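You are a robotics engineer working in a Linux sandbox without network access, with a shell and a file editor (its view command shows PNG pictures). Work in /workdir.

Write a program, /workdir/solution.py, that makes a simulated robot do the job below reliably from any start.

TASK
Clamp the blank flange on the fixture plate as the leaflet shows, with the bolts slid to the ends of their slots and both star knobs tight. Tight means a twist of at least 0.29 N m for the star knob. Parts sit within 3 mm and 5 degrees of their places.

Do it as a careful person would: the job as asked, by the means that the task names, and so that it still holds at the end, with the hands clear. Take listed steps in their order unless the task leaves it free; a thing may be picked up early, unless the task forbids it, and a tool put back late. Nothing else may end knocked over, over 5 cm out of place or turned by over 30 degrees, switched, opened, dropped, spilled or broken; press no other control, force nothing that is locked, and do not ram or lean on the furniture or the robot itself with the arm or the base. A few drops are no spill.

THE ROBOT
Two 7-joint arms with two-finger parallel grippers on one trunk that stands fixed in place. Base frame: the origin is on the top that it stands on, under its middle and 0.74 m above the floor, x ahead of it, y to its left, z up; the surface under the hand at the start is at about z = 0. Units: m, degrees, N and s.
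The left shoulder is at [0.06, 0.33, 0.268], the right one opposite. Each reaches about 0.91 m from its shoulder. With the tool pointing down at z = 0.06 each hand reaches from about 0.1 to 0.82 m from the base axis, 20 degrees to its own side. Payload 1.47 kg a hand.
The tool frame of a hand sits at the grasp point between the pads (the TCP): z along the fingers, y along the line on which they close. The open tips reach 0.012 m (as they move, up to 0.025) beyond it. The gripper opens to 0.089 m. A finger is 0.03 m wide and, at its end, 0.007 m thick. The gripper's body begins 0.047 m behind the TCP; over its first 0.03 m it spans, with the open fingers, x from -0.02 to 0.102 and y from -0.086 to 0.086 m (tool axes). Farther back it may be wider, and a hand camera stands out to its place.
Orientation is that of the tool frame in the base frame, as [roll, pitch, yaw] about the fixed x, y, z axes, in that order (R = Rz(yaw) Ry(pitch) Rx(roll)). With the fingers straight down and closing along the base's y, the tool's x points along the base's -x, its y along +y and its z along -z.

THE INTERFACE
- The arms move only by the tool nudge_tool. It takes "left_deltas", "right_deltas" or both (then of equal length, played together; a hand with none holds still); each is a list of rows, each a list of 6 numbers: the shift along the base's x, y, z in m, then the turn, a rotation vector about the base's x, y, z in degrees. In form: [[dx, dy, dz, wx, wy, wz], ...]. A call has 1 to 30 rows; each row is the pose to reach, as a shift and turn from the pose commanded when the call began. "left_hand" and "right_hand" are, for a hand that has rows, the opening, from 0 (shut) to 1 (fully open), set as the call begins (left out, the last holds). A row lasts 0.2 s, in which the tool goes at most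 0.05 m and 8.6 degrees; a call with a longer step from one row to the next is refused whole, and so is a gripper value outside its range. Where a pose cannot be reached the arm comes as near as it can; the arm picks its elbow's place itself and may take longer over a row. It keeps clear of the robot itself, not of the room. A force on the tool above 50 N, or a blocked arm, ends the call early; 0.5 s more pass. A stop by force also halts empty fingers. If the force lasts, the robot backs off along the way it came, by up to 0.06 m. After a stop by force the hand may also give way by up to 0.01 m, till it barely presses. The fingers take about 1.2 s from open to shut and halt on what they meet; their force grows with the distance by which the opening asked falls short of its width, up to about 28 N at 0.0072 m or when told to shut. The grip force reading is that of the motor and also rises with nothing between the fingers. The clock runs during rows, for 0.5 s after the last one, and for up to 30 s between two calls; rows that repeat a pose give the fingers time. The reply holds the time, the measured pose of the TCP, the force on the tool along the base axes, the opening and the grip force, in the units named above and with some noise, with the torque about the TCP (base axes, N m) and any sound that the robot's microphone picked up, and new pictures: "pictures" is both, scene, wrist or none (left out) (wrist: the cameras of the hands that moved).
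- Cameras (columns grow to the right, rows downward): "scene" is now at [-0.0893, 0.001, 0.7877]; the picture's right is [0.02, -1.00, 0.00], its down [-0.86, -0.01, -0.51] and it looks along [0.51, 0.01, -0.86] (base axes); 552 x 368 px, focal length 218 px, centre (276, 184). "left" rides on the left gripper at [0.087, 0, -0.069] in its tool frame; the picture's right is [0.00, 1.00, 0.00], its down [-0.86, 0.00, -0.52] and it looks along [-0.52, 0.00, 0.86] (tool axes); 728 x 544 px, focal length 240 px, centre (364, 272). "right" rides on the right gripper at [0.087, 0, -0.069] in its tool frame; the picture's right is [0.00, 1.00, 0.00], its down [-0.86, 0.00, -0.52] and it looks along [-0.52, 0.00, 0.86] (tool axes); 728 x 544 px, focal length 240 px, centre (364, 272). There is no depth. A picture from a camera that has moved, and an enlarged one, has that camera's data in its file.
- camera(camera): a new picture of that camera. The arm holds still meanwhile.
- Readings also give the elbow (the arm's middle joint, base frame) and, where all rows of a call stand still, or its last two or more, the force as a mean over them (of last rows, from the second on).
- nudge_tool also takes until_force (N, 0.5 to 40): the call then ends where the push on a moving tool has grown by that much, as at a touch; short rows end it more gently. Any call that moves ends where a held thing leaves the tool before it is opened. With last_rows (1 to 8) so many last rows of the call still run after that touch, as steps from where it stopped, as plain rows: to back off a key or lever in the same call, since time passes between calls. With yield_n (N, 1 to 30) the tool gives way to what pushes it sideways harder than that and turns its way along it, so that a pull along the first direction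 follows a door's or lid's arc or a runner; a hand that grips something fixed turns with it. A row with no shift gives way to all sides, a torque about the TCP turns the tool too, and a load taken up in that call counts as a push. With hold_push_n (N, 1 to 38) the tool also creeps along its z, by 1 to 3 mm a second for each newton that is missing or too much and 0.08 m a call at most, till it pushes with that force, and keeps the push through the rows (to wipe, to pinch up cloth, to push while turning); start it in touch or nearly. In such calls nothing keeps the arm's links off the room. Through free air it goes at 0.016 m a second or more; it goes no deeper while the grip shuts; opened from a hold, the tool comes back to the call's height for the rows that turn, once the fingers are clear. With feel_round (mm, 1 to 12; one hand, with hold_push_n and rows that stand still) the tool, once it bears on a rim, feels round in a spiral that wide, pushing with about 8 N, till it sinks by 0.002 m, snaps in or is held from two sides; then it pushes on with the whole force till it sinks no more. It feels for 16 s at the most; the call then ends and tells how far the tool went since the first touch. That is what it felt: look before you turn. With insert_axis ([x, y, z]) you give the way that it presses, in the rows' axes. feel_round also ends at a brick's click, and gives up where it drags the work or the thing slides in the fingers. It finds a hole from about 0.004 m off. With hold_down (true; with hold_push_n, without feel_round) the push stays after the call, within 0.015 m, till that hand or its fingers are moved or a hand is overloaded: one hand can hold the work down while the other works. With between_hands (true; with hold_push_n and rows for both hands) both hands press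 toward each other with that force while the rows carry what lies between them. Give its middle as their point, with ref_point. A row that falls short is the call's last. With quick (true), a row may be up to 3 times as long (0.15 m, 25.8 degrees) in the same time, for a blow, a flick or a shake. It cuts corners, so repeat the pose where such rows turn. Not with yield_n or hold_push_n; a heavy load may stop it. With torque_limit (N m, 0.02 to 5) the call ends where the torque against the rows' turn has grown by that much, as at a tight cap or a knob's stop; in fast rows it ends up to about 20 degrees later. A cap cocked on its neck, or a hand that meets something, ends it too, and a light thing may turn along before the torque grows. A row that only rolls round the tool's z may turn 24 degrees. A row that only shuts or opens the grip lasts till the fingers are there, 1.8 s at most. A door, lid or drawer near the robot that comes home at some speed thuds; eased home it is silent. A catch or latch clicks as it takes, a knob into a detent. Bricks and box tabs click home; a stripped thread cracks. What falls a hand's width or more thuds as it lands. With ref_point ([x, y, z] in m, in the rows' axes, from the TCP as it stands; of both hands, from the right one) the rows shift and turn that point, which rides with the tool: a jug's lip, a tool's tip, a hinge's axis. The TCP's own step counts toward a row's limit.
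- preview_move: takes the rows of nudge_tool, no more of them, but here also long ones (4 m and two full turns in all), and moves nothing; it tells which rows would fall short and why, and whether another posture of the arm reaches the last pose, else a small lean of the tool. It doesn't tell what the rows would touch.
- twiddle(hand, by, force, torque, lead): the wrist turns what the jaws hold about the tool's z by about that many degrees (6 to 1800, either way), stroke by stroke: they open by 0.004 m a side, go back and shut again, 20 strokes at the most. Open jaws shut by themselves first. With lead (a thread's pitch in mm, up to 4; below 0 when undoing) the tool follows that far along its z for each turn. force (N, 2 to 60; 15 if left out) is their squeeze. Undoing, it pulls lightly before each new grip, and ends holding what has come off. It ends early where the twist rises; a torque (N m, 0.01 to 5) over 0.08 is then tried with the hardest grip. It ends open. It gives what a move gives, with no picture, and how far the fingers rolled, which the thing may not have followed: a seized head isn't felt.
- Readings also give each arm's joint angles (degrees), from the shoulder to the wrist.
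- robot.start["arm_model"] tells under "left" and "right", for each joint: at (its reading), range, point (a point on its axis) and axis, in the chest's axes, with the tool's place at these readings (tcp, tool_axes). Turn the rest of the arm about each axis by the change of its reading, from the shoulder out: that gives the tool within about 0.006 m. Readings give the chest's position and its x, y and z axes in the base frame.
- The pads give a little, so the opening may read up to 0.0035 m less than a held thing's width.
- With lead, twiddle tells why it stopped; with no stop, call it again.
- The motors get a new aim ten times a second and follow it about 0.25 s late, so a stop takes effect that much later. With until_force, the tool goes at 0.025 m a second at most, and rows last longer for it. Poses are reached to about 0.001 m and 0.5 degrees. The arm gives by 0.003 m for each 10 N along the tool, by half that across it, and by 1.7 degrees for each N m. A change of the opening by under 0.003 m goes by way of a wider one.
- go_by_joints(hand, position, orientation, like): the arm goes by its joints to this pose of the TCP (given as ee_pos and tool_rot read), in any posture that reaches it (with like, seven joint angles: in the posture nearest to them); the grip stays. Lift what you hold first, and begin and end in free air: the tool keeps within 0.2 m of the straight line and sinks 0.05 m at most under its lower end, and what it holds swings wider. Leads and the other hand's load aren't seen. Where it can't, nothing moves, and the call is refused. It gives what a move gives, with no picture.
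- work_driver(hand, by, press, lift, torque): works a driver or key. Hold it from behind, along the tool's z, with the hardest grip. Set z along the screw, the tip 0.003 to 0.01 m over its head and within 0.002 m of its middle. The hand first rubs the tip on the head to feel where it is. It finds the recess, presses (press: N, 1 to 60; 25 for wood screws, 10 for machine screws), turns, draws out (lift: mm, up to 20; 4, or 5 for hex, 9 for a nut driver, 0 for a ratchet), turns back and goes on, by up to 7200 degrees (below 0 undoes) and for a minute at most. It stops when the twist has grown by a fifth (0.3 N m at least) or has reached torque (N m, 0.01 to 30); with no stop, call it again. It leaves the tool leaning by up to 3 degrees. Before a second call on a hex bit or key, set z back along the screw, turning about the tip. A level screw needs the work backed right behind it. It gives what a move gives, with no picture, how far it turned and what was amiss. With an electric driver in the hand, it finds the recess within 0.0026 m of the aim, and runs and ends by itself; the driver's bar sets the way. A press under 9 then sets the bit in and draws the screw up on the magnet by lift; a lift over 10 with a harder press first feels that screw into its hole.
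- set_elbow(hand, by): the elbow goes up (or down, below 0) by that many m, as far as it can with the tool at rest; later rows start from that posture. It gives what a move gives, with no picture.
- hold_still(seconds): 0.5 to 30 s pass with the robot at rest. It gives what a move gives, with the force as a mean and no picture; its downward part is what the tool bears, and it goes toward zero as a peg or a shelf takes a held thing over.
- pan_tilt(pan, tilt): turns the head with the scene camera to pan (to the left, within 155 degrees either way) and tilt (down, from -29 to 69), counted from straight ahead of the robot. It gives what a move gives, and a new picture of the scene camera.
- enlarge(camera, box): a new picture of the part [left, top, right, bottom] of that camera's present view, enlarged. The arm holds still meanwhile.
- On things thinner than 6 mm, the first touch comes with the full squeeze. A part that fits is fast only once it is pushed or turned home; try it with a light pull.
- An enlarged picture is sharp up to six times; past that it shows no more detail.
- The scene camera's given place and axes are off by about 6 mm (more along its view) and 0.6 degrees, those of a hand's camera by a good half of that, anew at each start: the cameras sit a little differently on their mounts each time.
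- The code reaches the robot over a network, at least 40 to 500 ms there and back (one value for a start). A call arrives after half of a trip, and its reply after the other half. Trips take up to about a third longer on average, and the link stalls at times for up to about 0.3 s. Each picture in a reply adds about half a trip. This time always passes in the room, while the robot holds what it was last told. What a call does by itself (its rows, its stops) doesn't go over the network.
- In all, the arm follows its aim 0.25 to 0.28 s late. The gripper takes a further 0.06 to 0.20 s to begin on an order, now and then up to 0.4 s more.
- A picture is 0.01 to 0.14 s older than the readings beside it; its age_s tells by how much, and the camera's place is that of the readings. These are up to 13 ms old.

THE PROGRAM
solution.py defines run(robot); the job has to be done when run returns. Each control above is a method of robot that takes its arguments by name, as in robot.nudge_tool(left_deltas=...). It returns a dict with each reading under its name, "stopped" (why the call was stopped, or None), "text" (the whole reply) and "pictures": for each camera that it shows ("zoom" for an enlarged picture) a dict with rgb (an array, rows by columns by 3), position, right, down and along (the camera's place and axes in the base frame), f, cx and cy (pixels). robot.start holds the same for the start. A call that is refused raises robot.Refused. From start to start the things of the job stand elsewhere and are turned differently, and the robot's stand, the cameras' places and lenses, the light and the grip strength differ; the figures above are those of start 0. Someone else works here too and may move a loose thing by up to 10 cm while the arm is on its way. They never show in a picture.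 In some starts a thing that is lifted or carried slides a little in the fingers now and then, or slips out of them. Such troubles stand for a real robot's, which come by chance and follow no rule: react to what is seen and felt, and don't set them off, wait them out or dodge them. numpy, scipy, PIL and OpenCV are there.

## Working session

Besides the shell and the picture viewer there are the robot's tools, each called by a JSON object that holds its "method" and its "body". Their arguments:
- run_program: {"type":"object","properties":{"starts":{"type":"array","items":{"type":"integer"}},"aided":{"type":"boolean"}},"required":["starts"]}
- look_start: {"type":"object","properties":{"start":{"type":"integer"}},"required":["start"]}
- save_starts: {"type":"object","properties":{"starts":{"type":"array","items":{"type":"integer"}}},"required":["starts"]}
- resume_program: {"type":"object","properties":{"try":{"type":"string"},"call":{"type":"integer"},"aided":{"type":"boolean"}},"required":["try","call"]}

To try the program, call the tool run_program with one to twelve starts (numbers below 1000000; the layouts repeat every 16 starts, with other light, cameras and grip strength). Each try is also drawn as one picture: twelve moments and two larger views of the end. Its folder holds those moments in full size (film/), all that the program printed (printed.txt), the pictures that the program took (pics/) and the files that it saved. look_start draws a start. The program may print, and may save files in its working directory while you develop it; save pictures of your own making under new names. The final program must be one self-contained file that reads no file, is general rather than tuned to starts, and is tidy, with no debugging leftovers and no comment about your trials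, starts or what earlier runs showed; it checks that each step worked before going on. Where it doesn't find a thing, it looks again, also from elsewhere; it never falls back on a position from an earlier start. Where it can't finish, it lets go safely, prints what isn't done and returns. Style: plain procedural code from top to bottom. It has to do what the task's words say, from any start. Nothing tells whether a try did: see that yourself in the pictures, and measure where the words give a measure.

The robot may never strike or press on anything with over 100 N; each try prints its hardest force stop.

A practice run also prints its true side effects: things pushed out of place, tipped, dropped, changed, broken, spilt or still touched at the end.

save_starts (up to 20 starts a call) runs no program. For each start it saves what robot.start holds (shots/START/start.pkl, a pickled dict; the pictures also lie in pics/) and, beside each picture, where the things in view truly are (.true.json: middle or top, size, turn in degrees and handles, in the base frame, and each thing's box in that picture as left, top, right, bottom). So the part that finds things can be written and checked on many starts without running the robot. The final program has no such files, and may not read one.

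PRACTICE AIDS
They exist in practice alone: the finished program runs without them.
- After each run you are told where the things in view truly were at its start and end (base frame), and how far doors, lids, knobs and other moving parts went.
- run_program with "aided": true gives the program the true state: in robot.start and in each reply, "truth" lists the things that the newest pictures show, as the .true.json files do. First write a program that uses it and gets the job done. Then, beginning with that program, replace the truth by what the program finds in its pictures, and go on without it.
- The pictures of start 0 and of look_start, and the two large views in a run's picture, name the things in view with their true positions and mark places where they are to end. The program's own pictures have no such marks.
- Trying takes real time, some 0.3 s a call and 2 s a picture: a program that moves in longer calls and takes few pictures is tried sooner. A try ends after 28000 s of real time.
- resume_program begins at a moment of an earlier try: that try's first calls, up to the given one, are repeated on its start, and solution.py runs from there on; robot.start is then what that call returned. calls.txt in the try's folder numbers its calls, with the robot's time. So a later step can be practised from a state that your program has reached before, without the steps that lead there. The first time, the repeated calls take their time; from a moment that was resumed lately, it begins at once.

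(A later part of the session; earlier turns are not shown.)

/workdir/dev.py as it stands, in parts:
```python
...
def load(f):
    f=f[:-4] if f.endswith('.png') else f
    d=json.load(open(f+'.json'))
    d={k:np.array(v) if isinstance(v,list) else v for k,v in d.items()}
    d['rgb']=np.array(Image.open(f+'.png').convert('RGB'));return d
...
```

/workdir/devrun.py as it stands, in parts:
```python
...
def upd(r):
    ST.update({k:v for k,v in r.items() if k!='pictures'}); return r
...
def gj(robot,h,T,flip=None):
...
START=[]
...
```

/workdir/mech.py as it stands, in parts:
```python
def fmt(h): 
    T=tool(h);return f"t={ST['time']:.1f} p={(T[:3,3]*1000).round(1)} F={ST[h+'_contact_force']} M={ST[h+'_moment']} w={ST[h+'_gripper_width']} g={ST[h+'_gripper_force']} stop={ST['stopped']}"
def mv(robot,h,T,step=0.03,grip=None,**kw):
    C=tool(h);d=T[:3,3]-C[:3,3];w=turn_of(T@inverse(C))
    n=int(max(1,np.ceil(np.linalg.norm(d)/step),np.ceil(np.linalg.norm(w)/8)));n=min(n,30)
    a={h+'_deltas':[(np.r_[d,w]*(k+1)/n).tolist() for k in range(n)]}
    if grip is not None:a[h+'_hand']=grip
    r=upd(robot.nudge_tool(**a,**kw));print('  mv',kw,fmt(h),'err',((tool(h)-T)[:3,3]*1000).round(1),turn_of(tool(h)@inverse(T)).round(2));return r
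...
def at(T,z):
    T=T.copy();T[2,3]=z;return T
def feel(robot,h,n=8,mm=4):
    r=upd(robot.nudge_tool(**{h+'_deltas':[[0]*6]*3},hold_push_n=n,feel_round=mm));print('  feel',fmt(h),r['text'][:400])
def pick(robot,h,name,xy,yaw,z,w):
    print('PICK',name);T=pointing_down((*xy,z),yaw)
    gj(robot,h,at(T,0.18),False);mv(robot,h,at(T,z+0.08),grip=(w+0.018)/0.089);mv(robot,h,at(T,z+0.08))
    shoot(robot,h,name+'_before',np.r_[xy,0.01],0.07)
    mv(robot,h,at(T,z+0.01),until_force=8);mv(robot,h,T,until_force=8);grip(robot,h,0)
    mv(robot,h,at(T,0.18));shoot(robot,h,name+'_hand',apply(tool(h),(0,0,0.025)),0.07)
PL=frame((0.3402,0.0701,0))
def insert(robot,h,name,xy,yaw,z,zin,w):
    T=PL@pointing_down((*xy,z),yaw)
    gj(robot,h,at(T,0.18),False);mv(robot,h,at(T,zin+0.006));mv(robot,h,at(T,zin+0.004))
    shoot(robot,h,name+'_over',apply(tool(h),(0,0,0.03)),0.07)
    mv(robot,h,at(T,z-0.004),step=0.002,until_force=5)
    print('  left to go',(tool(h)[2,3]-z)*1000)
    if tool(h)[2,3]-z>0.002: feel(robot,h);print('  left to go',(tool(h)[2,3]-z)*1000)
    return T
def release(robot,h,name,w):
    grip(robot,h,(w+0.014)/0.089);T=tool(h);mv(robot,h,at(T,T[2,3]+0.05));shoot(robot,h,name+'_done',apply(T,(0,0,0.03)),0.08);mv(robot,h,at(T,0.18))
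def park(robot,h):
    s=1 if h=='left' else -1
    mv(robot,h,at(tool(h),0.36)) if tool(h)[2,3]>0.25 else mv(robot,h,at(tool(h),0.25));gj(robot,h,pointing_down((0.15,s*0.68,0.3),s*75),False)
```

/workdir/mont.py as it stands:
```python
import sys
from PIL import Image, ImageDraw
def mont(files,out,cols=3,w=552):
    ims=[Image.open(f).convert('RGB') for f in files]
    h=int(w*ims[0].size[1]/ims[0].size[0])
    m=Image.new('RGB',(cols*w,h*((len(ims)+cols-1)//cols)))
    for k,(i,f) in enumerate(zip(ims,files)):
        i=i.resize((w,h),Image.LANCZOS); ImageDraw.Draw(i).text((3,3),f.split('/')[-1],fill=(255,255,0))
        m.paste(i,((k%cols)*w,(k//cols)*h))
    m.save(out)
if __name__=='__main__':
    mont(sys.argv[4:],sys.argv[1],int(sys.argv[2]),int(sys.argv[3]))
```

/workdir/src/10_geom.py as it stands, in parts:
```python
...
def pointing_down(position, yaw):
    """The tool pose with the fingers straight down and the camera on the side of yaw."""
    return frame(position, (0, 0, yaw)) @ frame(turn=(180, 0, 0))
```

View /workdir/pics/m.png

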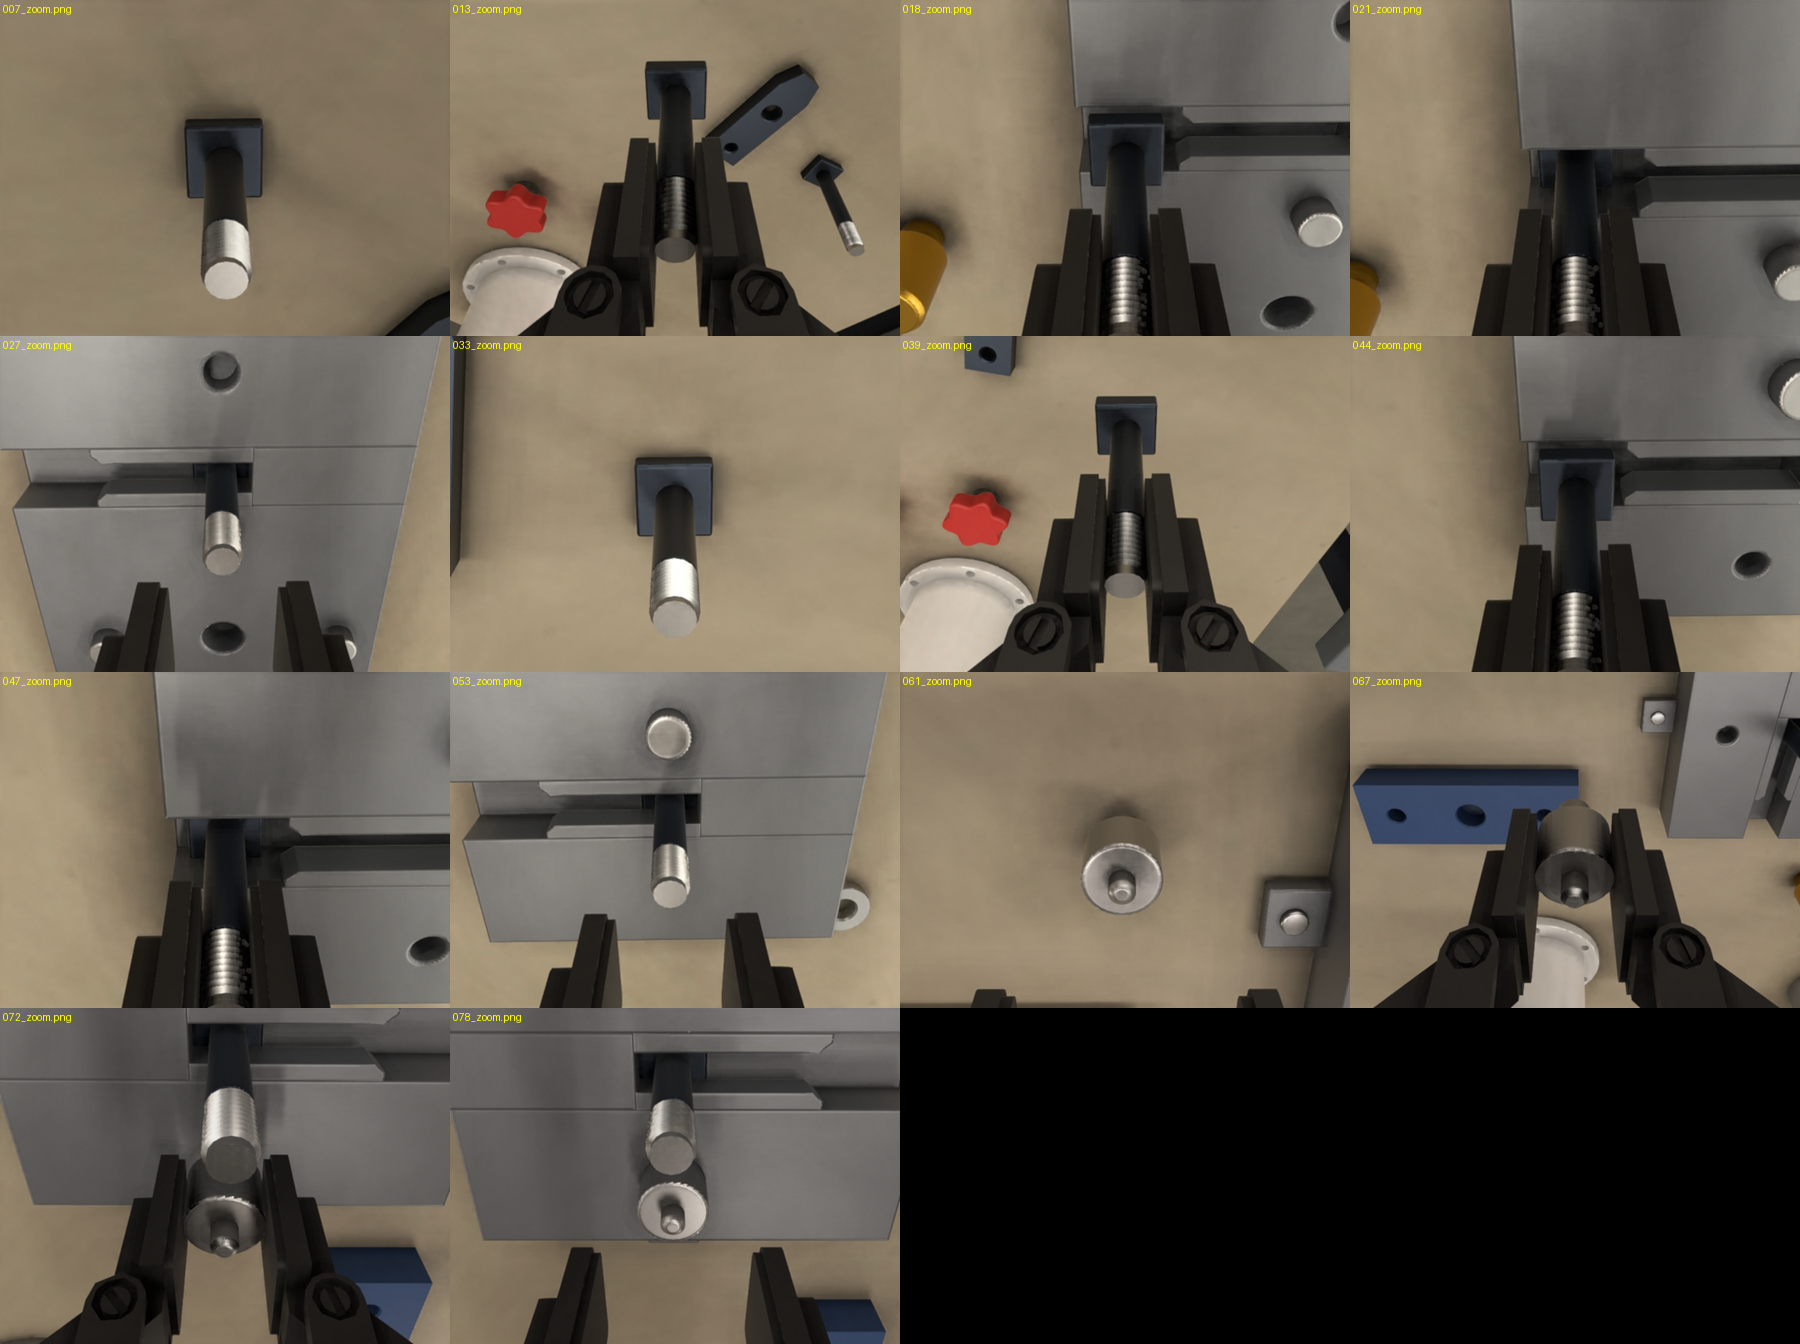

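```bash
cd /workdir && tail -3 runs/008_start0/calls.txt | cut -c1-200; sed -i 's/def pick(robot,h,name,xy,yaw,z,w):/def pick(robot,h,name,xy,yaw,z,w,flip=False):/; s/def insert(robot,h,name,xy,yaw,z,zin,w):/def insert(robot,h,name,xy,yaw,z,zin,w,flip=False):/; s/gj(robot,h,at(T,0.18),False)/gj(robot,h,at(T,0.18),flip)/' mech.py
sed -i "s/r\['text'\]\[:400\]/''/" mech.py
cat > exp.py <<'EOF'
def run(robot):
    START.append(pickle.load(open('/workdir/shots/0/start.pkl','rb')) if 'arm_model' not in robot.start else robot.start);upd(robot.start)
    h='left'
    T=pointing_down((0.369,0.296,0.25),0);gj(robot,h,T,False)
    for z,st in ((0.12,0.04),(0.25,0.04),(0.12,0.015),(0.13,0.005),(0.12,0.005)):
        mv(robot,h,at(T,z),step=st)
        for k in range(3): upd(robot.hold_still(seconds=0.5));print('     ',fmt(h))
    mv(robot,h,at(T,0.25))
    pick(robot,h,'post',(0.194,0.296),-14,0.042,0.024,True)
    insert(robot,h,'post',(0,-0.128),-90,0.042+0.022,0.042+0.034,0.024,True)
    release(robot,h,'post',0.024)
    pick(robot,h,'plug',(0.177,0.086),-30,0.048,0.030)
    insert(robot,h,'plug',(0,0),0,0.048+0.020,0.048+0.034,0.030)
    release(robot,h,'plug',0.030)
    pick(robot,h,'flange',(0.459,0.442),20,0.036,0.048)
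    insert(robot,h,'flange',(0,0),-90,0.036+0.044,0.036+0.066,0.048)
    release(robot,h,'flange',0.048)
    park(robot,h);h='right'
    for xy,yaw,s in (((0.513,-0.228),-63,1),((0.363,-0.321),5,-1)):
        pick(robot,h,'strap',xy,yaw,0.027,0.028)
        insert(robot,h,'strap',(0,s*0.0955),-s*90,0.027+0.054,0.027+0.090,0.028)
        release(robot,h,'strap',0.028)
    for xy,yaw,s in (((0.509,-0.327),0,1),):
        pick(robot,h,'washer',xy,yaw,0.0265,0.028)
        insert(robot,h,'washer',(0,s*0.087),90,0.0265+0.068,0.0265+0.090,0.028)
        release(robot,h,'washer',0.028)
EOF
cat src/10_geom.py src/20_model.py src/40_kin.py devrun.py mech.py exp.py > solution.py
```

```text
65 97.3 s nudge_tool
66 98.6 s nudge_tool
67 101.3 s go_by_joints
```

{"method": "resume_program", "body": {"try": "runs/008_start0", "call": 82, "aided": true}}

```text
refused: call: 1 to 67 in that try
```

{"method": "resume_program", "body": {"try": "runs/008_start0", "call": 67, "aided": true}}

```text
start 0: the program ran to its end; ended at 306 s after 134 calls; force stops 0; side effects: none; picture: runs/009_start0/film.png
truly, at the start (base frame, m): centring plug middle [0.177, 0.086, 0.023], turned 138.0 degrees; blank flange middle [0.459, 0.442, 0.016], turned 14.0 degrees; heel post middle [0.369, 0.296, 0.02], turned -12.0 degrees; slot bolt middle [0.362, -0.402, 0.039], turned -164.0 degrees; clamp strap middle [0.513, -0.228, 0.007], turned 117.0 degrees; thick washer middle [0.429, -0.09, 0.004], turned -49.0 degrees; heel post middle [0.194, 0.296, 0.02], turned -94.0 degrees; slot bolt middle [0.377, -0.215, 0.039], turned 136.0 degrees; clamp strap middle [0.363, -0.321, 0.007], turned -175.0 degrees; thick washer middle [0.509, -0.327, 0.004], turned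 34.0 degrees; star knob middle [0.17, -0.248, 0.015], turned 35.0 degrees; star knob middle [0.198, -0.332, 0.015], turned -132.0 degrees; leaflet middle [0.607, 0.069, 0.133], turned -95.0 degrees; pin holder middle [0.265, 0.37, 0.011], turned -90.0 degrees
truly, at the end (base frame, m): centring plug middle [0.34, 0.07, 0.043], turned 172.0 degrees; blank flange middle [0.34, 0.07, 0.06], turned -96.0 degrees; heel post middle [0.34, 0.198, 0.042], turned -102.0 degrees; slot bolt middle [0.34, -0.018, 0.051], turned -90.0 degrees; clamp strap middle [0.34, 0.165, 0.061], turned 90.0 degrees; thick washer middle [0.429, -0.09, 0.004], turned -49.0 degrees; heel post middle [0.194, 0.296, 0.02], turned -94.0 degrees; slot bolt middle [0.34, 0.157, 0.051], turned -180.0 degrees; clamp strap middle [0.341, -0.027, 0.055], turned -89.0 degrees; thick washer middle [0.34, 0.157, 0.072], turned 124.0 degrees; star knob middle [0.17, -0.248, 0.015], turned 35.0 degrees; star knob middle [0.198, -0.332, 0.015], turned -132.0 degrees; pin holder middle [0.265, 0.37, 0.011], turned -90.0 degrees; leaflet middle [0.607, 0.069, 0.133], turned -95.0 degrees
7.6  80.7] F=[-0.4, 0.4, -0.4] M=[0.02, -0.02, -0.02] w=0.0416 g=0.0 stop=None
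  mv {} t=279.6 p=[340.  -28.  132.3] F=[0.0, -0.4, -0.1] M=[0.02, 0.0, 0.0] w=0.0416 g=0.0 stop=None err [-1.4 -0.4  1.6] [-0.  -0.  -0.1]
  mv {} t=280.9 p=[342.8 -27.5 178.4] F=[0.4, 0.6, -0.2] M=[0.03, 0.0, 0.0] w=0.0416 g=0.0 stop=None err [ 1.4  0.1 -1.6] [ 0.1 -0.1  0. ]
PICK washer
gj right 2.2 s err [-0.3 -0.1 -0.1] [-0.1  0.  -0.1] [-29.  -1.  30. 126.   0.  55.   0.] [-17.2, -0.8, 17.5, 126.1, 0.2, 54.6, 0.3] None
  mv {} t=284.3 p=[ 509.3 -326.9  106.5] F=[0.6, 0.1, -0.8] M=[0.01, 0.01, -0.01] w=0.046 g=0.1 stop=None err [0.3 0.1 0. ] [-0.1  0.  -0.1]
  mv {} t=285.1 p=[ 509.  -326.8  106.6] F=[0.6, 0.5, -0.1] M=[0.02, 0.04, 0.02] w=0.0456 g=0.2 stop=None err [0.  0.2 0.1] [-0.1  0.  -0.1]
  mv {'until_force': 8} t=288.7 p=[ 507.2 -325.4   35.3] F=[-0.3, -0.2, -0.1] M=[0.04, -0.01, 0.03] w=0.0456 g=0.0 stop=None err [-1.8  1.6 -1.2] [0.2 0.1 0.3]
  mv {'until_force': 8} t=289.7 p=[ 509.4 -326.8   26.8] F=[0.4, 0.4, -0.5] M=[0.04, 0.04, 0.03] w=0.0456 g=0.0 stop=None err [0.4 0.2 0.3] [0.2 0.  0.3]
  grip t=291.1 p=[ 509.6 -326.7   27.1] F=[0.8, 0.3, 0.1] M=[-0.03, 0.03, 0.02] w=0.0279 g=28.3 stop=None
  mv {} t=293.1 p=[ 511.8 -328.3  180.4] F=[0.6, -1.4, -0.6] M=[-0.01, -0.01, 0.03] w=0.0279 g=28.2 stop=None err [ 2.8 -1.3  0.4] [ 0.1 -0.1  0.3]
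gj right 3.2 s err [ 0.2 -0.7 -0.3] [-0.1  0.2 -0.2] [ 54.  20.   7.  99.  -3.  61. -28.] [53.6, 20.1, 7.4, 99.2, -2.8, 61.1, -27.9] None
  mv {} t=297.4 p=[340.9 158.6 122.9] F=[-0.3, 0.6, 0.0] M=[0.0, 0.02, -0.02] w=0.0279 g=27.6 stop=None err [0.7 1.5 0.4] [ 0.1 -0.1  0.1]
  mv {} t=298.4 p=[340.5 156.9 120.9] F=[0.0, 0.2, -1.4] M=[0.06, 0.02, 0.0] w=0.0279 g=27.8 stop=None err [ 0.3 -0.2  0.4] [-0.  -0.1 -0. ]
  mv {'until_force': 5} t=302.6 p=[339.8 155.9  95.2] F=[-0.2, 0.9, 0.8] M=[0.0, 0.0, 0.0] w=0.0279 g=28.3 stop=stopped in row 16 (right hand): the force on the tool changed by as much as was asked; the commanded pose now lies on the row's line, as far along as the tool got err [-0.4 -1.2  4.7] [ 0.1 -0.1 -0. ]
  left to go 0.7000000000000062
  grip t=303.8 p=[338.7 154.9  95. ] F=[0.0, 1.6, -0.2] M=[-0.01, 0.0, 0.0] w=0.0416 g=0.0 stop=None
  mv {} t=304.9 p=[341.7 156.7 142.9] F=[-1.0, -0.1, 0.7] M=[0.01, 0.01, 0.0] w=0.0416 g=0.1 stop=None err [ 3.   1.8 -2.1] [ 0.  -0.   0.1]
  mv {} t=306.3 p=[337.4 153.1 181.3] F=[-0.1, -0.4, 0.5] M=[0.02, 0.0, 0.0] w=0.0421 g=0.0 stop=None err [-1.3 -1.8  1.3] [-0.  0.  0.]
```

```bash
cd /workdir && cut -c1-210 runs/009_start0/printed.txt | sed 's/stopped in row//; s/the force on the tool changed.*/FORCE/' | head -125; python3 mont.py pics/m.png 5 380 runs/009_start0/pics/*zoom.png
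```

```text
gj left 2.3 s err [-0.8 -0.4 -0.7] [ 0.1  0.1 -0. ] [  1. -33.   4. 143.   2.  70.   4.] [1.4, -32.7, 4.2, 143.0, 2.3, 69.7, 4.1] None
  mv {} t=105.3 p=[370.4 298.5 121.6] F=[-0.7, -0.2, 0.4] M=[0.02, -0.01, 0.0] w=0.0375 g=0.0 stop=None err [1.4 2.5 1.6] [-0.   0.2  0.1]
      t=106.6 p=[370.2 298.6 121.8] F=[-1.3, 0.2, -1.0] M=[0.03, 0.03, -0.04] w=0.0375 g=0.0 stop=None
      t=107.7 p=[370.2 298.6 121.8] F=[0.0, -0.5, -0.2] M=[0.01, -0.01, -0.03] w=0.0375 g=0.0 stop=None
      t=108.8 p=[370.2 298.6 121.8] F=[0.3, -0.5, 0.4] M=[0.02, 0.03, 0.01] w=0.0375 g=0.2 stop=None
  mv {} t=110.2 p=[371.8 295.4 246.1] F=[0.2, 0.4, 0.9] M=[0.02, 0.0, -0.01] w=0.0375 g=0.1 stop=None err [ 2.8 -0.6 -3.9] [0.  0.  0.1]
      t=111.4 p=[372.1 295.4 246. ] F=[0.7, 0.4, 0.2] M=[-0.01, 0.01, 0.0] w=0.0375 g=0.1 stop=None
      t=112.5 p=[372.1 295.4 246.1] F=[-0.2, 0.4, 0.4] M=[-0.02, 0.02, -0.01] w=0.0375 g=0.1 stop=None
      t=113.5 p=[372.1 295.4 246. ] F=[0.2, -0.4, -0.2] M=[0.03, 0.03, 0.04] w=0.0375 g=0.2 stop=None
  mv {} t=116.0 p=[366.2 294.7 121.5] F=[0.3, 0.3, 0.1] M=[0.01, 0.0, 0.0] w=0.0375 g=0.0 stop=None err [-2.8 -1.3  1.5] [-0.  -0.1 -0.4]
      t=117.1 p=[366.3 294.8 121.9] F=[-0.7, 0.2, 0.1] M=[0.0, 0.02, -0.04] w=0.0375 g=0.1 stop=None
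      t=118.2 p=[366.3 294.8 121.9] F=[0.0, 0.4, 0.3] M=[0.01, -0.01, 0.0] w=0.0375 g=0.1 stop=None
      t=119.3 p=[366.3 294.8 121.9] F=[0.2, 0.5, -0.5] M=[0.01, 0.03, 0.0] w=0.0375 g=0.1 stop=None
  mv {} t=120.3 p=[369.  295.2 130. ] F=[0.7, 0.3, 0.6] M=[0.03, -0.01, 0.03] w=0.0375 g=0.1 stop=None err [ 0.  -0.8  0. ] [ 0.  -0.1  0.1]
      t=121.5 p=[368.9 295.2 129.8] F=[0.2, 0.5, 0.6] M=[0.03, 0.0, 0.03] w=0.0375 g=0.0 stop=None
      t=122.5 p=[368.9 295.2 129.8] F=[-0.3, -0.1, -0.8] M=[-0.01, -0.01, 0.01] w=0.0375 g=0.0 stop=None
      t=123.7 p=[368.9 295.2 129.8] F=[-0.5, 0.1, 0.2] M=[0.02, 0.04, 0.02] w=0.0375 g=0.0 stop=None
  mv {} t=124.7 p=[368.8 296.5 120.5] F=[-0.1, -1.1, -0.4] M=[0.02, -0.02, 0.04] w=0.0375 g=0.1 stop=None err [-0.2  0.5  0.5] [-0.1  0.4  0.1]
      t=125.8 p=[369.3 296.5 120.9] F=[0.3, -0.1, -0.3] M=[0.02, -0.02, 0.0] w=0.0375 g=0.0 stop=None
      t=126.8 p=[369.  296.4 121.1] F=[-1.3, -0.5, -0.3] M=[0.0, -0.01, 0.0] w=0.0375 g=0.0 stop=None
      t=128.0 p=[369.  296.4 121.1] F=[-0.7, -0.1, 0.5] M=[0.02, -0.03, -0.04] w=0.0375 g=0.0 stop=None
  mv {} t=129.6 p=[367.5 295.5 251.8] F=[-0.2, -0.4, -0.2] M=[0.02, -0.02, -0.05] w=0.0375 g=0.0 stop=None err [-1.5 -0.5  1.8] [-0.1 -0.1  0.2]
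PICK post
refused [0.194 0.296 0.18 ] [ -14.  -36.   17.  156. -169.  -60.  160.] it found no way there; nothing moved
  mv {} t=132.6 p=[194.2 296.8 121.1] F=[0.1, -0.6, 0.0] M=[0.03, 0.03, 0.01] w=0.0416 g=0.2 stop=None err [ 0.2  0.8 -0.9] [-0.32 -0.02 -0.2 ]
  mv {} t=133.5 p=[194.9 295.9 122.5] F=[-0.1, -0.1, -0.6] M=[-0.02, 0.01, 0.02] w=0.0416 g=0.0 stop=None err [ 0.9 -0.1  0.5] [ 0.44  0.1  -0.  ]
  mv {'until_force': 8} t=135.4 p=[195.1 293.   99.7] F=[0.3, 0.1, 0.0] M=[0.03, 0.02, 0.0] w=0.0416 g=0.0 stop=None err [ 1.1 -3.  47.7] [ 0.34  0.12 -0.  ]
  mv {'until_force': 8} t=136.2 p=[196.3 293.1  97.7] F=[0.0, 0.0, -0.1] M=[0.02, 0.01, -0.02] w=0.0416 g=0.1 stop=None err [ 2.3 -2.9 55.7] [ 0.46  0.19 -0.  ]
  grip t=137.7 p=[196.3 293.1  97.5] F=[-0.9, -0.3, 0.2] M=[0.0, 0.01, 0.05] w=0.0001 g=22.2 stop=None
  mv {} t=139.0 p=[192.9 295.4 178.5] F=[-0.4, 0.9, -0.2] M=[-0.02, 0.03, -0.02] w=0.0001 g=22.1 stop=None err [-1.1 -0.6 -1.5] [0.1  0.39 0.  ]
gj left 5.4 s err [-0.3 -0.3  0.5] [ 0.1  0.1 -0.2] [ 44.  35.  18.  78. 169. -69. 152.] [43.6, 35.1, 17.6, 77.6, 169.3, -69.1, 151.9] None
  mv {} t=145.9 p=[341.1 -57.2  81.8] F=[0.0, 1.0, 0.4] M=[-0.04, -0.02, 0.01] w=0.0001 g=22.4 stop=None err [ 0.9  0.7 -0.2] [-0.2 -0.2  0.2]
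  mv {} t=146.8 p=[340.3 -58.5  79.1] F=[-0.3, -0.3, 0.0] M=[0.0, 0.0, -0.01] w=0.0001 g=22.5 stop=None err [ 0.1 -0.6 -0.9] [ 0.1 -0.   0. ]
  mv {'until_force': 5} t=149.6 p=[340.2 -57.   60.3] F=[-0.2, 0.0, 0.8] M=[-0.03, 0.03, -0.02] w=0.0001 g=22.3 stop=None err [0.  0.9 0.3] [ 0.1 -0.   0. ]
  left to go -3.700000000000002
  grip t=151.2 p=[340.2 -57.1  60.3] F=[0.0, 0.7, -0.7] M=[-0.03, 0.0, 0.01] w=0.0379 g=0.0 stop=None
  mv {} t=152.2 p=[339.7 -57.1 111.5] F=[-0.3, -0.4, 0.8] M=[-0.03, 0.03, -0.01] w=0.0379 g=0.1 stop=None err [-0.5  0.   1.2] [-0.1 -0.   0. ]
  mv {} t=153.6 p=[339.9 -56.9 177.8] F=[-0.1, 0.4, 1.2] M=[-0.04, 0.04, 0.04] w=0.0379 g=0.0 stop=None err [-0.3  0.2 -2.2] [-0.1 -0.   0. ]
PICK plug
gj left 4.1 s err [-0.2  0.3 -0.8] [0.1 0.  0.1] [ 67. -38.  -3. 158.  -2.  60.  36.] [64.9, -38.3, -0.5, 158.3, -0.3, 60.1, 34.8] None
  mv {} t=158.7 p=[174.9  86.6 128.7] F=[0.2, -0.1, -0.6] M=[-0.02, -0.02, -0.02] w=0.0477 g=0.0 stop=None err [-2.1  0.6  0.7] [0.14 0.04 0.2 ]
  mv {} t=159.6 p=[177.9  85.5 128. ] F=[0.0, 0.6, 0.0] M=[-0.05, -0.04, -0.04] w=0.0477 g=0.1 stop=None err [ 0.9 -0.5  0. ] [ 0.  -0.  -0.3]
  mv {'until_force': 8} t=163.2 p=[176.9  85.9  57.3] F=[-0.7, -1.2, -0.1] M=[-0.05, -0.02, -0.02] w=0.0477 g=0.0 stop=None err [-0.1 -0.1 -0.7] [-0.31  0.06  0.1 ]
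  mv {'until_force': 8} t=164.2 p=[178.5  86.3  48.3] F=[0.5, 0.5, 0.3] M=[-0.04, -0.01, -0.03] w=0.0477 g=0.0 stop=None err [1.5 0.3 0.3] [ 0.09 -0.05  0.1 ]
  grip t=165.6 p=[178.6  86.3  48.3] F=[0.8, -0.7, -0.3] M=[0.0, -0.06, 0.01] w=0.0292 g=27.8 stop=None
  mv {} t=167.2 p=[175.7  86.5 180.7] F=[-0.6, 0.1, -3.1] M=[0.03, -0.05, 0.01] w=0.0292 g=28.0 stop=None err [-1.3  0.5  0.7] [-0.19 -0.12 -0.3 ]
gj left 2.3 s err [-0.8 -0.1 -0.5] [-0.1  0.  -0.2] [ 48. -13.  -5. 139.  -1.  54.  44.] [49.4, -13.5, -6.3, 139.5, -1.7, 54.0, 44.1] None
  mv {} t=171.7 p=[340.5  71.1  87. ] F=[-0.1, 0.5, -2.0] M=[-0.01, -0.01, 0.01] w=0.0292 g=27.7 stop=None err [ 0.3  1.  -1. ] [0.1 0.1 0.2]
  mv {} t=172.6 p=[340.4  70.   85.9] F=[-1.2, -0.4, -2.2] M=[0.0, -0.02, 0.0] w=0.0292 g=28.0 stop=None err [ 0.2 -0.1 -0.1] [0.1 0.1 0.2]
  mv {'until_force': 5} t=174.5 p=[341.2  69.   81.1] F=[0.2, 0.4, -2.4] M=[0.04, -0.01, 0.02] w=0.0292 g=28.4 stop= 6 (left hand): FORCE
  left to go 13.100000000000001
  feel t=177.6 p=[341.3  70.1  68.4] F=[2.1, -0.8, -2.1] M=[-0.04, -0.07, -0.03] w=0.0292 g=27.6 stop= 3 (left hand): it sank and bears again, or is held from two sides; the commanded pose is now 
  left to go 0.3999999999999976
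  grip t=178.8 p=[341.3  70.1  68.4] F=[0.6, -0.4, 0.2] M=[0.0, -0.01, -0.01] w=0.0438 g=0.1 stop=None
  mv {} t=179.8 p=[339.2  69.2 116.9] F=[-1.4, 0.0, -0.7] M=[0.0, -0.02, -0.03] w=0.0438 g=0.0 stop=None err [-2.1 -0.9 -1.5] [-0.  -0.1 -0. ]
  mv {} t=181.2 p=[344.5  69.7 180.7] F=[0.6, 0.1, -0.4] M=[-0.02, -0.01, -0.01] w=0.0438 g=0.1 stop=None err [ 3.2 -0.4  0.7] [-0.1 -0.1 -0. ]
PICK flange
gj left 2.3 s err [ 0.2  0.3 -0.3] [-0.   0.1  0.2] [-18.  -7.   3. 133.   0.  54.   4.] [-18.0, -7.0, 2.2, 133.0, 0.4, 54.1, 4.2] None
  mv {} t=184.7 p=[459.3 441.3 116.6] F=[0.4, 0.2, -0.2] M=[0.01, -0.01, -0.05] w=0.0657 g=0.0 stop=None err [ 0.3 -0.7  0.6] [-0.09 -0.03 -0.5 ]
  mv {} t=185.5 p=[457.9 442.7 116.6] F=[-0.3, 0.3, 0.7] M=[0.01, -0.02, 0.04] w=0.0657 g=0.1 stop=None err [-1.1  0.7  0.6] [-0.06 -0.13  0.1 ]
  mv {'until_force': 8} t=189.2 p=[459.3 441.8  43.3] F=[-0.2, -0.4, 0.8] M=[0.01, 0.02, -0.01] w=0.0657 g=0.2 stop=None err [ 0.3 -0.2 -2.7] [-0.09 -0.03  0.1 ]
  mv {'until_force': 8} t=190.2 p=[459.2 442.7  36.5] F=[0.1, 0.2, 0.4] M=[-0.02, 0.01, -0.03] w=0.0657 g=0.0 stop=None err [0.2 0.7 0.5] [ 0.35 -0.09  0.1 ]
  grip t=192.2 p=[458.7 442.3  36.3] F=[-0.2, -0.5, -0.3] M=[-0.08, -0.02, -0.08] w=0.0478 g=27.4 stop=None
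  mv {} t=194.0 p=[459.  439.3 182.7] F=[-0.1, 0.5, -4.0] M=[0.03, -0.01, 0.0] w=0.0478 g=27.6 stop=None err [ 0.  -2.7  2.7] [-0.14  0.38  0.1 ]
gj left 2.3 s err [-0.2 -0.3  0.2] [0.1 0.2 0. ] [ 39. -13.   4. 139.   1.  54. -48.] [38.2, -13.2, 4.5, 139.1, 1.3, 54.3, -48.2] None
  mv {} t=197.5 p=[340.1  71.8 109.1] F=[-0.1, 0.3, -4.6] M=[-0.01, 0.02, 0.0] w=0.0478 g=27.2 stop=None err [-0.1  1.7  1.1] [0.  0.  0.1]
  mv {} t=198.3 p=[340.7  69.2 105.8] F=[-0.3, 0.5, -4.1] M=[0.02, 0.0, 0.0] w=0.0478 g=28.0 stop=None err [ 0.5 -0.9 -0.2] [0.  0.  0.1]
  mv {'until_force': 5} t=200.4 p=[340.   69.4  98.2] F=[-0.1, -0.1, -4.6] M=[0.02, 0.0, -0.03] w=0.0478 g=27.6 stop= 6 (left hand): FORCE
  left to go 18.200000000000006
  feel t=218.6 p=[339.7  69.3  78.5] F=[-0.4, 0.1, 5.6] M=[0.04, -0.09, 0.18] w=0.0478 g=27.8 stop=None 
  left to go -1.4999999999999876
  grip t=220.7 p=[339.6  69.3  78.5] F=[-0.1, -1.0, -0.7] M=[0.01, -0.02, 0.01] w=0.0616 g=0.1 stop=None
  mv {} t=221.7 p=[336.7  69.8 125.4] F=[0.3, -0.7, 0.4] M=[0.01, -0.02, 0.01] w=0.0616 g=0.1 stop=None err [-2.9  0.5 -3.1] [-0.3  0.2  0. ]
  mv {} t=222.9 p=[340.3  68.3 179.2] F=[0.3, 0.0, -0.5] M=[0.02, 0.03, 0.0] w=0.0616 g=0.1 stop=None err [ 0.7 -1.  -0.8] [ 0.1 -0.   0. ]
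  mv {} t=224.2 p=[341.3  69.7 252.3] F=[0.1, -0.3, 0.2] M=[0.02, -0.02, 0.0] w=0.0616 g=0.0 stop=None err [1.  1.4 2.3] [0. 0. 0.]
gj left 3.0 s err [-1.  -0.3  0.6] [0.2 0.  0.1] [-74. -23.  -1. 128.  -1.  75.  -0.] [-71.4, -23.2, -3.5, 127.7, -1.5, 75.3, 0.8] None
PICK strap
gj right 2.4 s err [ 0.6  0.6 -0.1] [-0.   0.1 -0.1] [  3.   2.  10. 123.  -0.  55.  76.] [-2.8, 2.3, 15.7, 122.5, -0.8, 55.3, 76.4] None
  mv {} t=230.9 p=[ 512.6 -227.5  106.3] F=[0.6, -0.9, -0.4] M=[-0.02, 0.05, 0.01] w=0.046 g=0.1 stop=None err [-0.4  0.5 -0.7] [ 0. -0.  0.]
  mv {} t=231.7 p=[ 512.8 -228.8  107. ] F=[0.6, 0.5, 0.5] M=[-0.02, -0.01, -0.02] w=0.046 g=0.2 stop=None err [-0.2 -0.8  0. ] [ 0. -0.  0.]
  mv {'until_force': 8} t=235.3 p=[ 514.8 -226.8   37.8] F=[-0.8, -0.2, -0.6] M=[0.0, 0.03, 0.04] w=0.046 g=0.0 stop=None err [1.8 1.2 0.8] [ 0. -0.  0.]
  mv {'until_force': 8} t=236.4 p=[ 512.2 -228.    26.9] F=[0.3, -0.7, 0.8] M=[0.01, 0.01, -0.02] w=0.046 g=0.1 stop=None err [-0.8  0.  -0.1] [ 0. -0.  0.]
  grip t=237.8 p=[ 512.4 -227.9   27.2] F=[-1.2, -0.7, 1.1] M=[0.11, 0.06, -0.01] w=0.0282 g=27.8 stop=None
  mv {} t=239.6 p=[ 511.  -231.4  180.8] F=[1.0, -0.3, -3.4] M=[0.0, 0.01, 0.0] w=0.0282 g=27.9 stop=None err [-2.  -3.4  0.8] [-0.05  0.09  0.  ]
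gj right 2.6 s err [ 0.1  0.  -0.3] [ 0.1 -0.1  0.2] [ 56.  21.   5.  97.  -2.  62. 152.] [55.6, 21.3, 5.8, 97.4, -2.5, 61.3, 151.9] None
  mv {} t=243.2 p=[339.7 165.6 125. ] F=[0.5, -0.8, -1.5] M=[-0.01, 0.03, 0.0] w=0.0282 g=27.7 stop=None err [-0.5  0.   2. ] [-0.1  0.  -0.2]
  mv {} t=244.0 p=[340.7 165.2 119.9] F=[0.4, -0.7, -2.5] M=[-0.01, -0.03, -0.02] w=0.0282 g=27.6 stop=None err [ 0.5 -0.4 -1.1] [-0.2  0.1 -0.2]
  mv {'until_force': 5} t=249.3 p=[339.4 165.3  81.5] F=[0.5, 0.4, -1.2] M=[0.0, 0.02, -0.02] w=0.0282 g=28.2 stop= 22 (right hand): FORCE
  left to go 0.5000000000000004
  grip t=250.5 p=[339.4 165.3  81.5] F=[-0.4, 0.1, -0.1] M=[0.01, 0.0, 0.01] w=0.0411 g=0.1 stop=None
  mv {} t=251.7 p=[338.5 165.4 131.2] F=[0.7, 0.2, -1.1] M=[0.02, 0.02, 0.0] w=0.0411 g=0.0 stop=None err [-0.9  0.1 -0.3] [-0.  0. -0.]
  mv {} t=253.0 p=[340.  166.8 181.5] F=[0.0, 0.6, 1.3] M=[-0.04, 0.0, -0.01] w=0.0411 g=0.0 stop=None err [0.6 1.5 1.5] [-0.  0. -0.]
PICK strap
gj right 3.9 s err [-0.1 -0.3 -0.3] [-0.1 -0.1  0.1] [  0. -30.   1. 153.   1.  57.  -4.] [0.4, -30.4, 1.3, 153.3, 0.7, 57.0, -4.0] None
  mv {} t=258.1 p=[ 362.1 -322.5  108.4] F=[0.2, 0.6, 0.1] M=[0.0, -0.02, 0.03] w=0.0455 g=0.1 stop=None err [-0.9 -1.5  1.4] [-0.1  -0.01  0.1 ]
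  mv {} t=258.9 p=[ 364.  -319.7  107.2] F=[0.2, 0.2, -0.4] M=[-0.03, 0.04, 0.0] w=0.0455 g=0.0 stop=None err [1.  1.3 0.2] [ 0.21 -0.08 -0.2 ]
  mv {'until_force': 8} t=262.6 p=[ 362.8 -320.7   34.6] F=[-0.4, -0.2, 0.3] M=[-0.01, -0.01, 0.0] w=0.0455 g=0.1 stop=None err [-0.2  0.3 -2.4] [ 0.19  0.12 -0.2 ]
  mv {'until_force': 8} t=263.5 p=[ 364.  -321.7   26.9] F=[0.5, 0.6, 0.0] M=[0.0, -0.01, 0.0] w=0.0455 g=0.1 stop=None err [ 1.  -0.7 -0.1] [-0.3  -0.03  0.3 ]
  grip t=264.9 p=[ 363.9 -321.6   26.9] F=[0.2, -0.6, 0.8] M=[-0.04, 0.01, 0.02] w=0.0282 g=28.2 stop=None
  mv {} t=266.8 p=[ 363.3 -322.   181.4] F=[0.5, 0.5, -1.6] M=[-0.02, -0.01, -0.03] w=0.0282 g=28.1 stop=None err [ 0.3 -1.   1.4] [ 0.17  0.32 -0.1 ]
gj right 2.6 s err [ 0.2 -1.   0.3] [ 0.2 -0.2 -0. ] [ 36.  -7.  11. 133.   2.  54. -44.] [34.9, -7.8, 12.1, 133.5, 2.0, 53.8, -44.3] None
  mv {} t=271.1 p=[339.  -22.3 123.8] F=[-1.0, 0.1, -2.4] M=[0.04, 0.01, -0.01] w=0.0282 g=28.1 stop=None err [-1.2  3.1  0.8] [-0.3  0.2 -0. ]
  mv {} t=272.0 p=[339.8 -26.  119.1] F=[-0.5, 0.3, -2.3] M=[-0.01, -0.02, 0.0] w=0.0282 g=27.7 stop=None err [-0.4 -0.6 -1.9] [0.3 0.3 0. ]
  mv {'until_force': 5} t=277.4 p=[340.6 -26.8  80.9] F=[-1.2, 1.0, -2.2] M=[0.04, -0.03, -0.02] w=0.0282 g=28.5 stop= 22 (right hand): FORCE
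  left to go -0.10000000000000286
  grip t=278.6 p=[341.4 -27.6  80.7] F=[-0.4, 0.4, -0.4] M=[0.02, -0.02, -0.02] w=0.0416 g=0.0 stop=None
  mv {} t=279.6 p=[340.  -28.  132.3] F=[0.0, -0.4, -0.1] M=[0.02, 0.0, 0.0] w=0.0416 g=0.0 stop=None err [-1.4 -0.4  1.6] [-0.  -0.  -0.1]
  mv {} t=280.9 p=[342.8 -27.5 178.4] F=[0.4, 0.6, -0.2] M=[0.03, 0.0, 0.0] w=0.0416 g=0.0 stop=None err [ 1.4  0.1 -1.6] [ 0.1 -0.1  0. ]
PICK washer
gj right 2.2 s err [-0.3 -0.1 -0.1] [-0.1  0.  -0.1] [-29.  -1.  30. 126.   0.  55.   0.] [-17.2, -0.8, 17.5, 126.1, 0.2, 54.6, 0.3] None
  mv {} t=284.3 p=[ 509.3 -326.9  106.5] F=[0.6, 0.1, -0.8] M=[0.01, 0.01, -0.01] w=0.046 g=0.1 stop=None err [0.3 0.1 0. ] [-0.1  0.  -0.1]
  mv {} t=285.1 p=[ 509.  -326.8  106.6] F=[0.6, 0.5, -0.1] M=[0.02, 0.04, 0.02] w=0.0456 g=0.2 stop=None err [0.  0.2 0.1] [-0.1  0.  -0.1]
  mv {'until_force': 8} t=288.7 p=[ 507.2 -325.4   35.3] F=[-0.3, -0.2, -0.1] M=[0.04, -0.01, 0.03] w=0.0456 g=0.0 stop=None err [-1.8  1.6 -1.2] [0.2 0.1 0.3]
  mv {'until_force': 8} t=289.7 p=[ 509.4 -326.8   26.8] F=[0.4, 0.4, -0.5] M=[0.04, 0.04, 0.03] w=0.0456 g=0.0 stop=None err [0.4 0.2 0.3] [0.2 0.  0.3]
  grip t=291.1 p=[ 509.6 -326.7   27.1] F=[0.8, 0.3, 0.1] M=[-0.03, 0.03, 0.02] w=0.0279 g=28.3 stop=None
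  mv {} t=293.1 p=[ 511.8 -328.3  180.4] F=[0.6, -1.4, -0.6] M=[-0.01, -0.01, 0.03] w=0.0279 g=28.2 stop=None err [ 2.8 -1.3  0.4] [ 0.1 -0.1  0.3]
gj right 3.2 s err [ 0.2 -0.7 -0.3] [-0.1  0.2 -0.2] [ 54.  20.   7.  99.  -3.  61. -28.] [53.6, 20.1, 7.4, 99.2, -2.8, 61.1, -27.9] None
  mv {} t=297.4 p=[340.9 158.6 122.9] F=[-0.3, 0.6, 0.0] M=[0.0, 0.02, -0.02] w=0.0279 g=27.6 stop=None err [0.7 1.5 0.4] [ 0.1 -0.1  0.1]
  mv {} t=298.4 p=[340.5 156.9 120.9] F=[0.0, 0.2, -1.4] M=[0.06, 0.02, 0.0] w=0.0279 g=27.8 stop=None err [ 0.3 -0.2  0.4] [-0.  -0.1 -0. ]
  mv {'until_force': 5} t=302.6 p=[339.8 155.9  95.2] F=[-0.2, 0.9, 0.8] M=[0.0, 0.0, 0.0] w=0.0279 g=28.3 stop= 16 (right hand): FORCE
  left to go 0.7000000000000062
  grip t=303.8 p=[338.7 154.9  95. ] F=[0.0, 1.6, -0.2] M=[-0.01, 0.0, 0.0] w=0.0416 g=0.0 stop=None
  mv {} t=304.9 p=[341.7 156.7 142.9] F=[-1.0, -0.1, 0.7] M=[0.01, 0.01, 0.0] w=0.0416 g=0.1 stop=None err [ 3.   1.8 -2.1] [ 0.  -0.   0.1]
  mv {} t=306.3 p=[337.4 153.1 181.3] F=[-0.1, -0.4, 0.5] M=[0.02, 0.0, 0.0] w=0.0421 g=0.0 stop=None err [-1.3 -1.8  1.3] [-0.  0.  0.]
```

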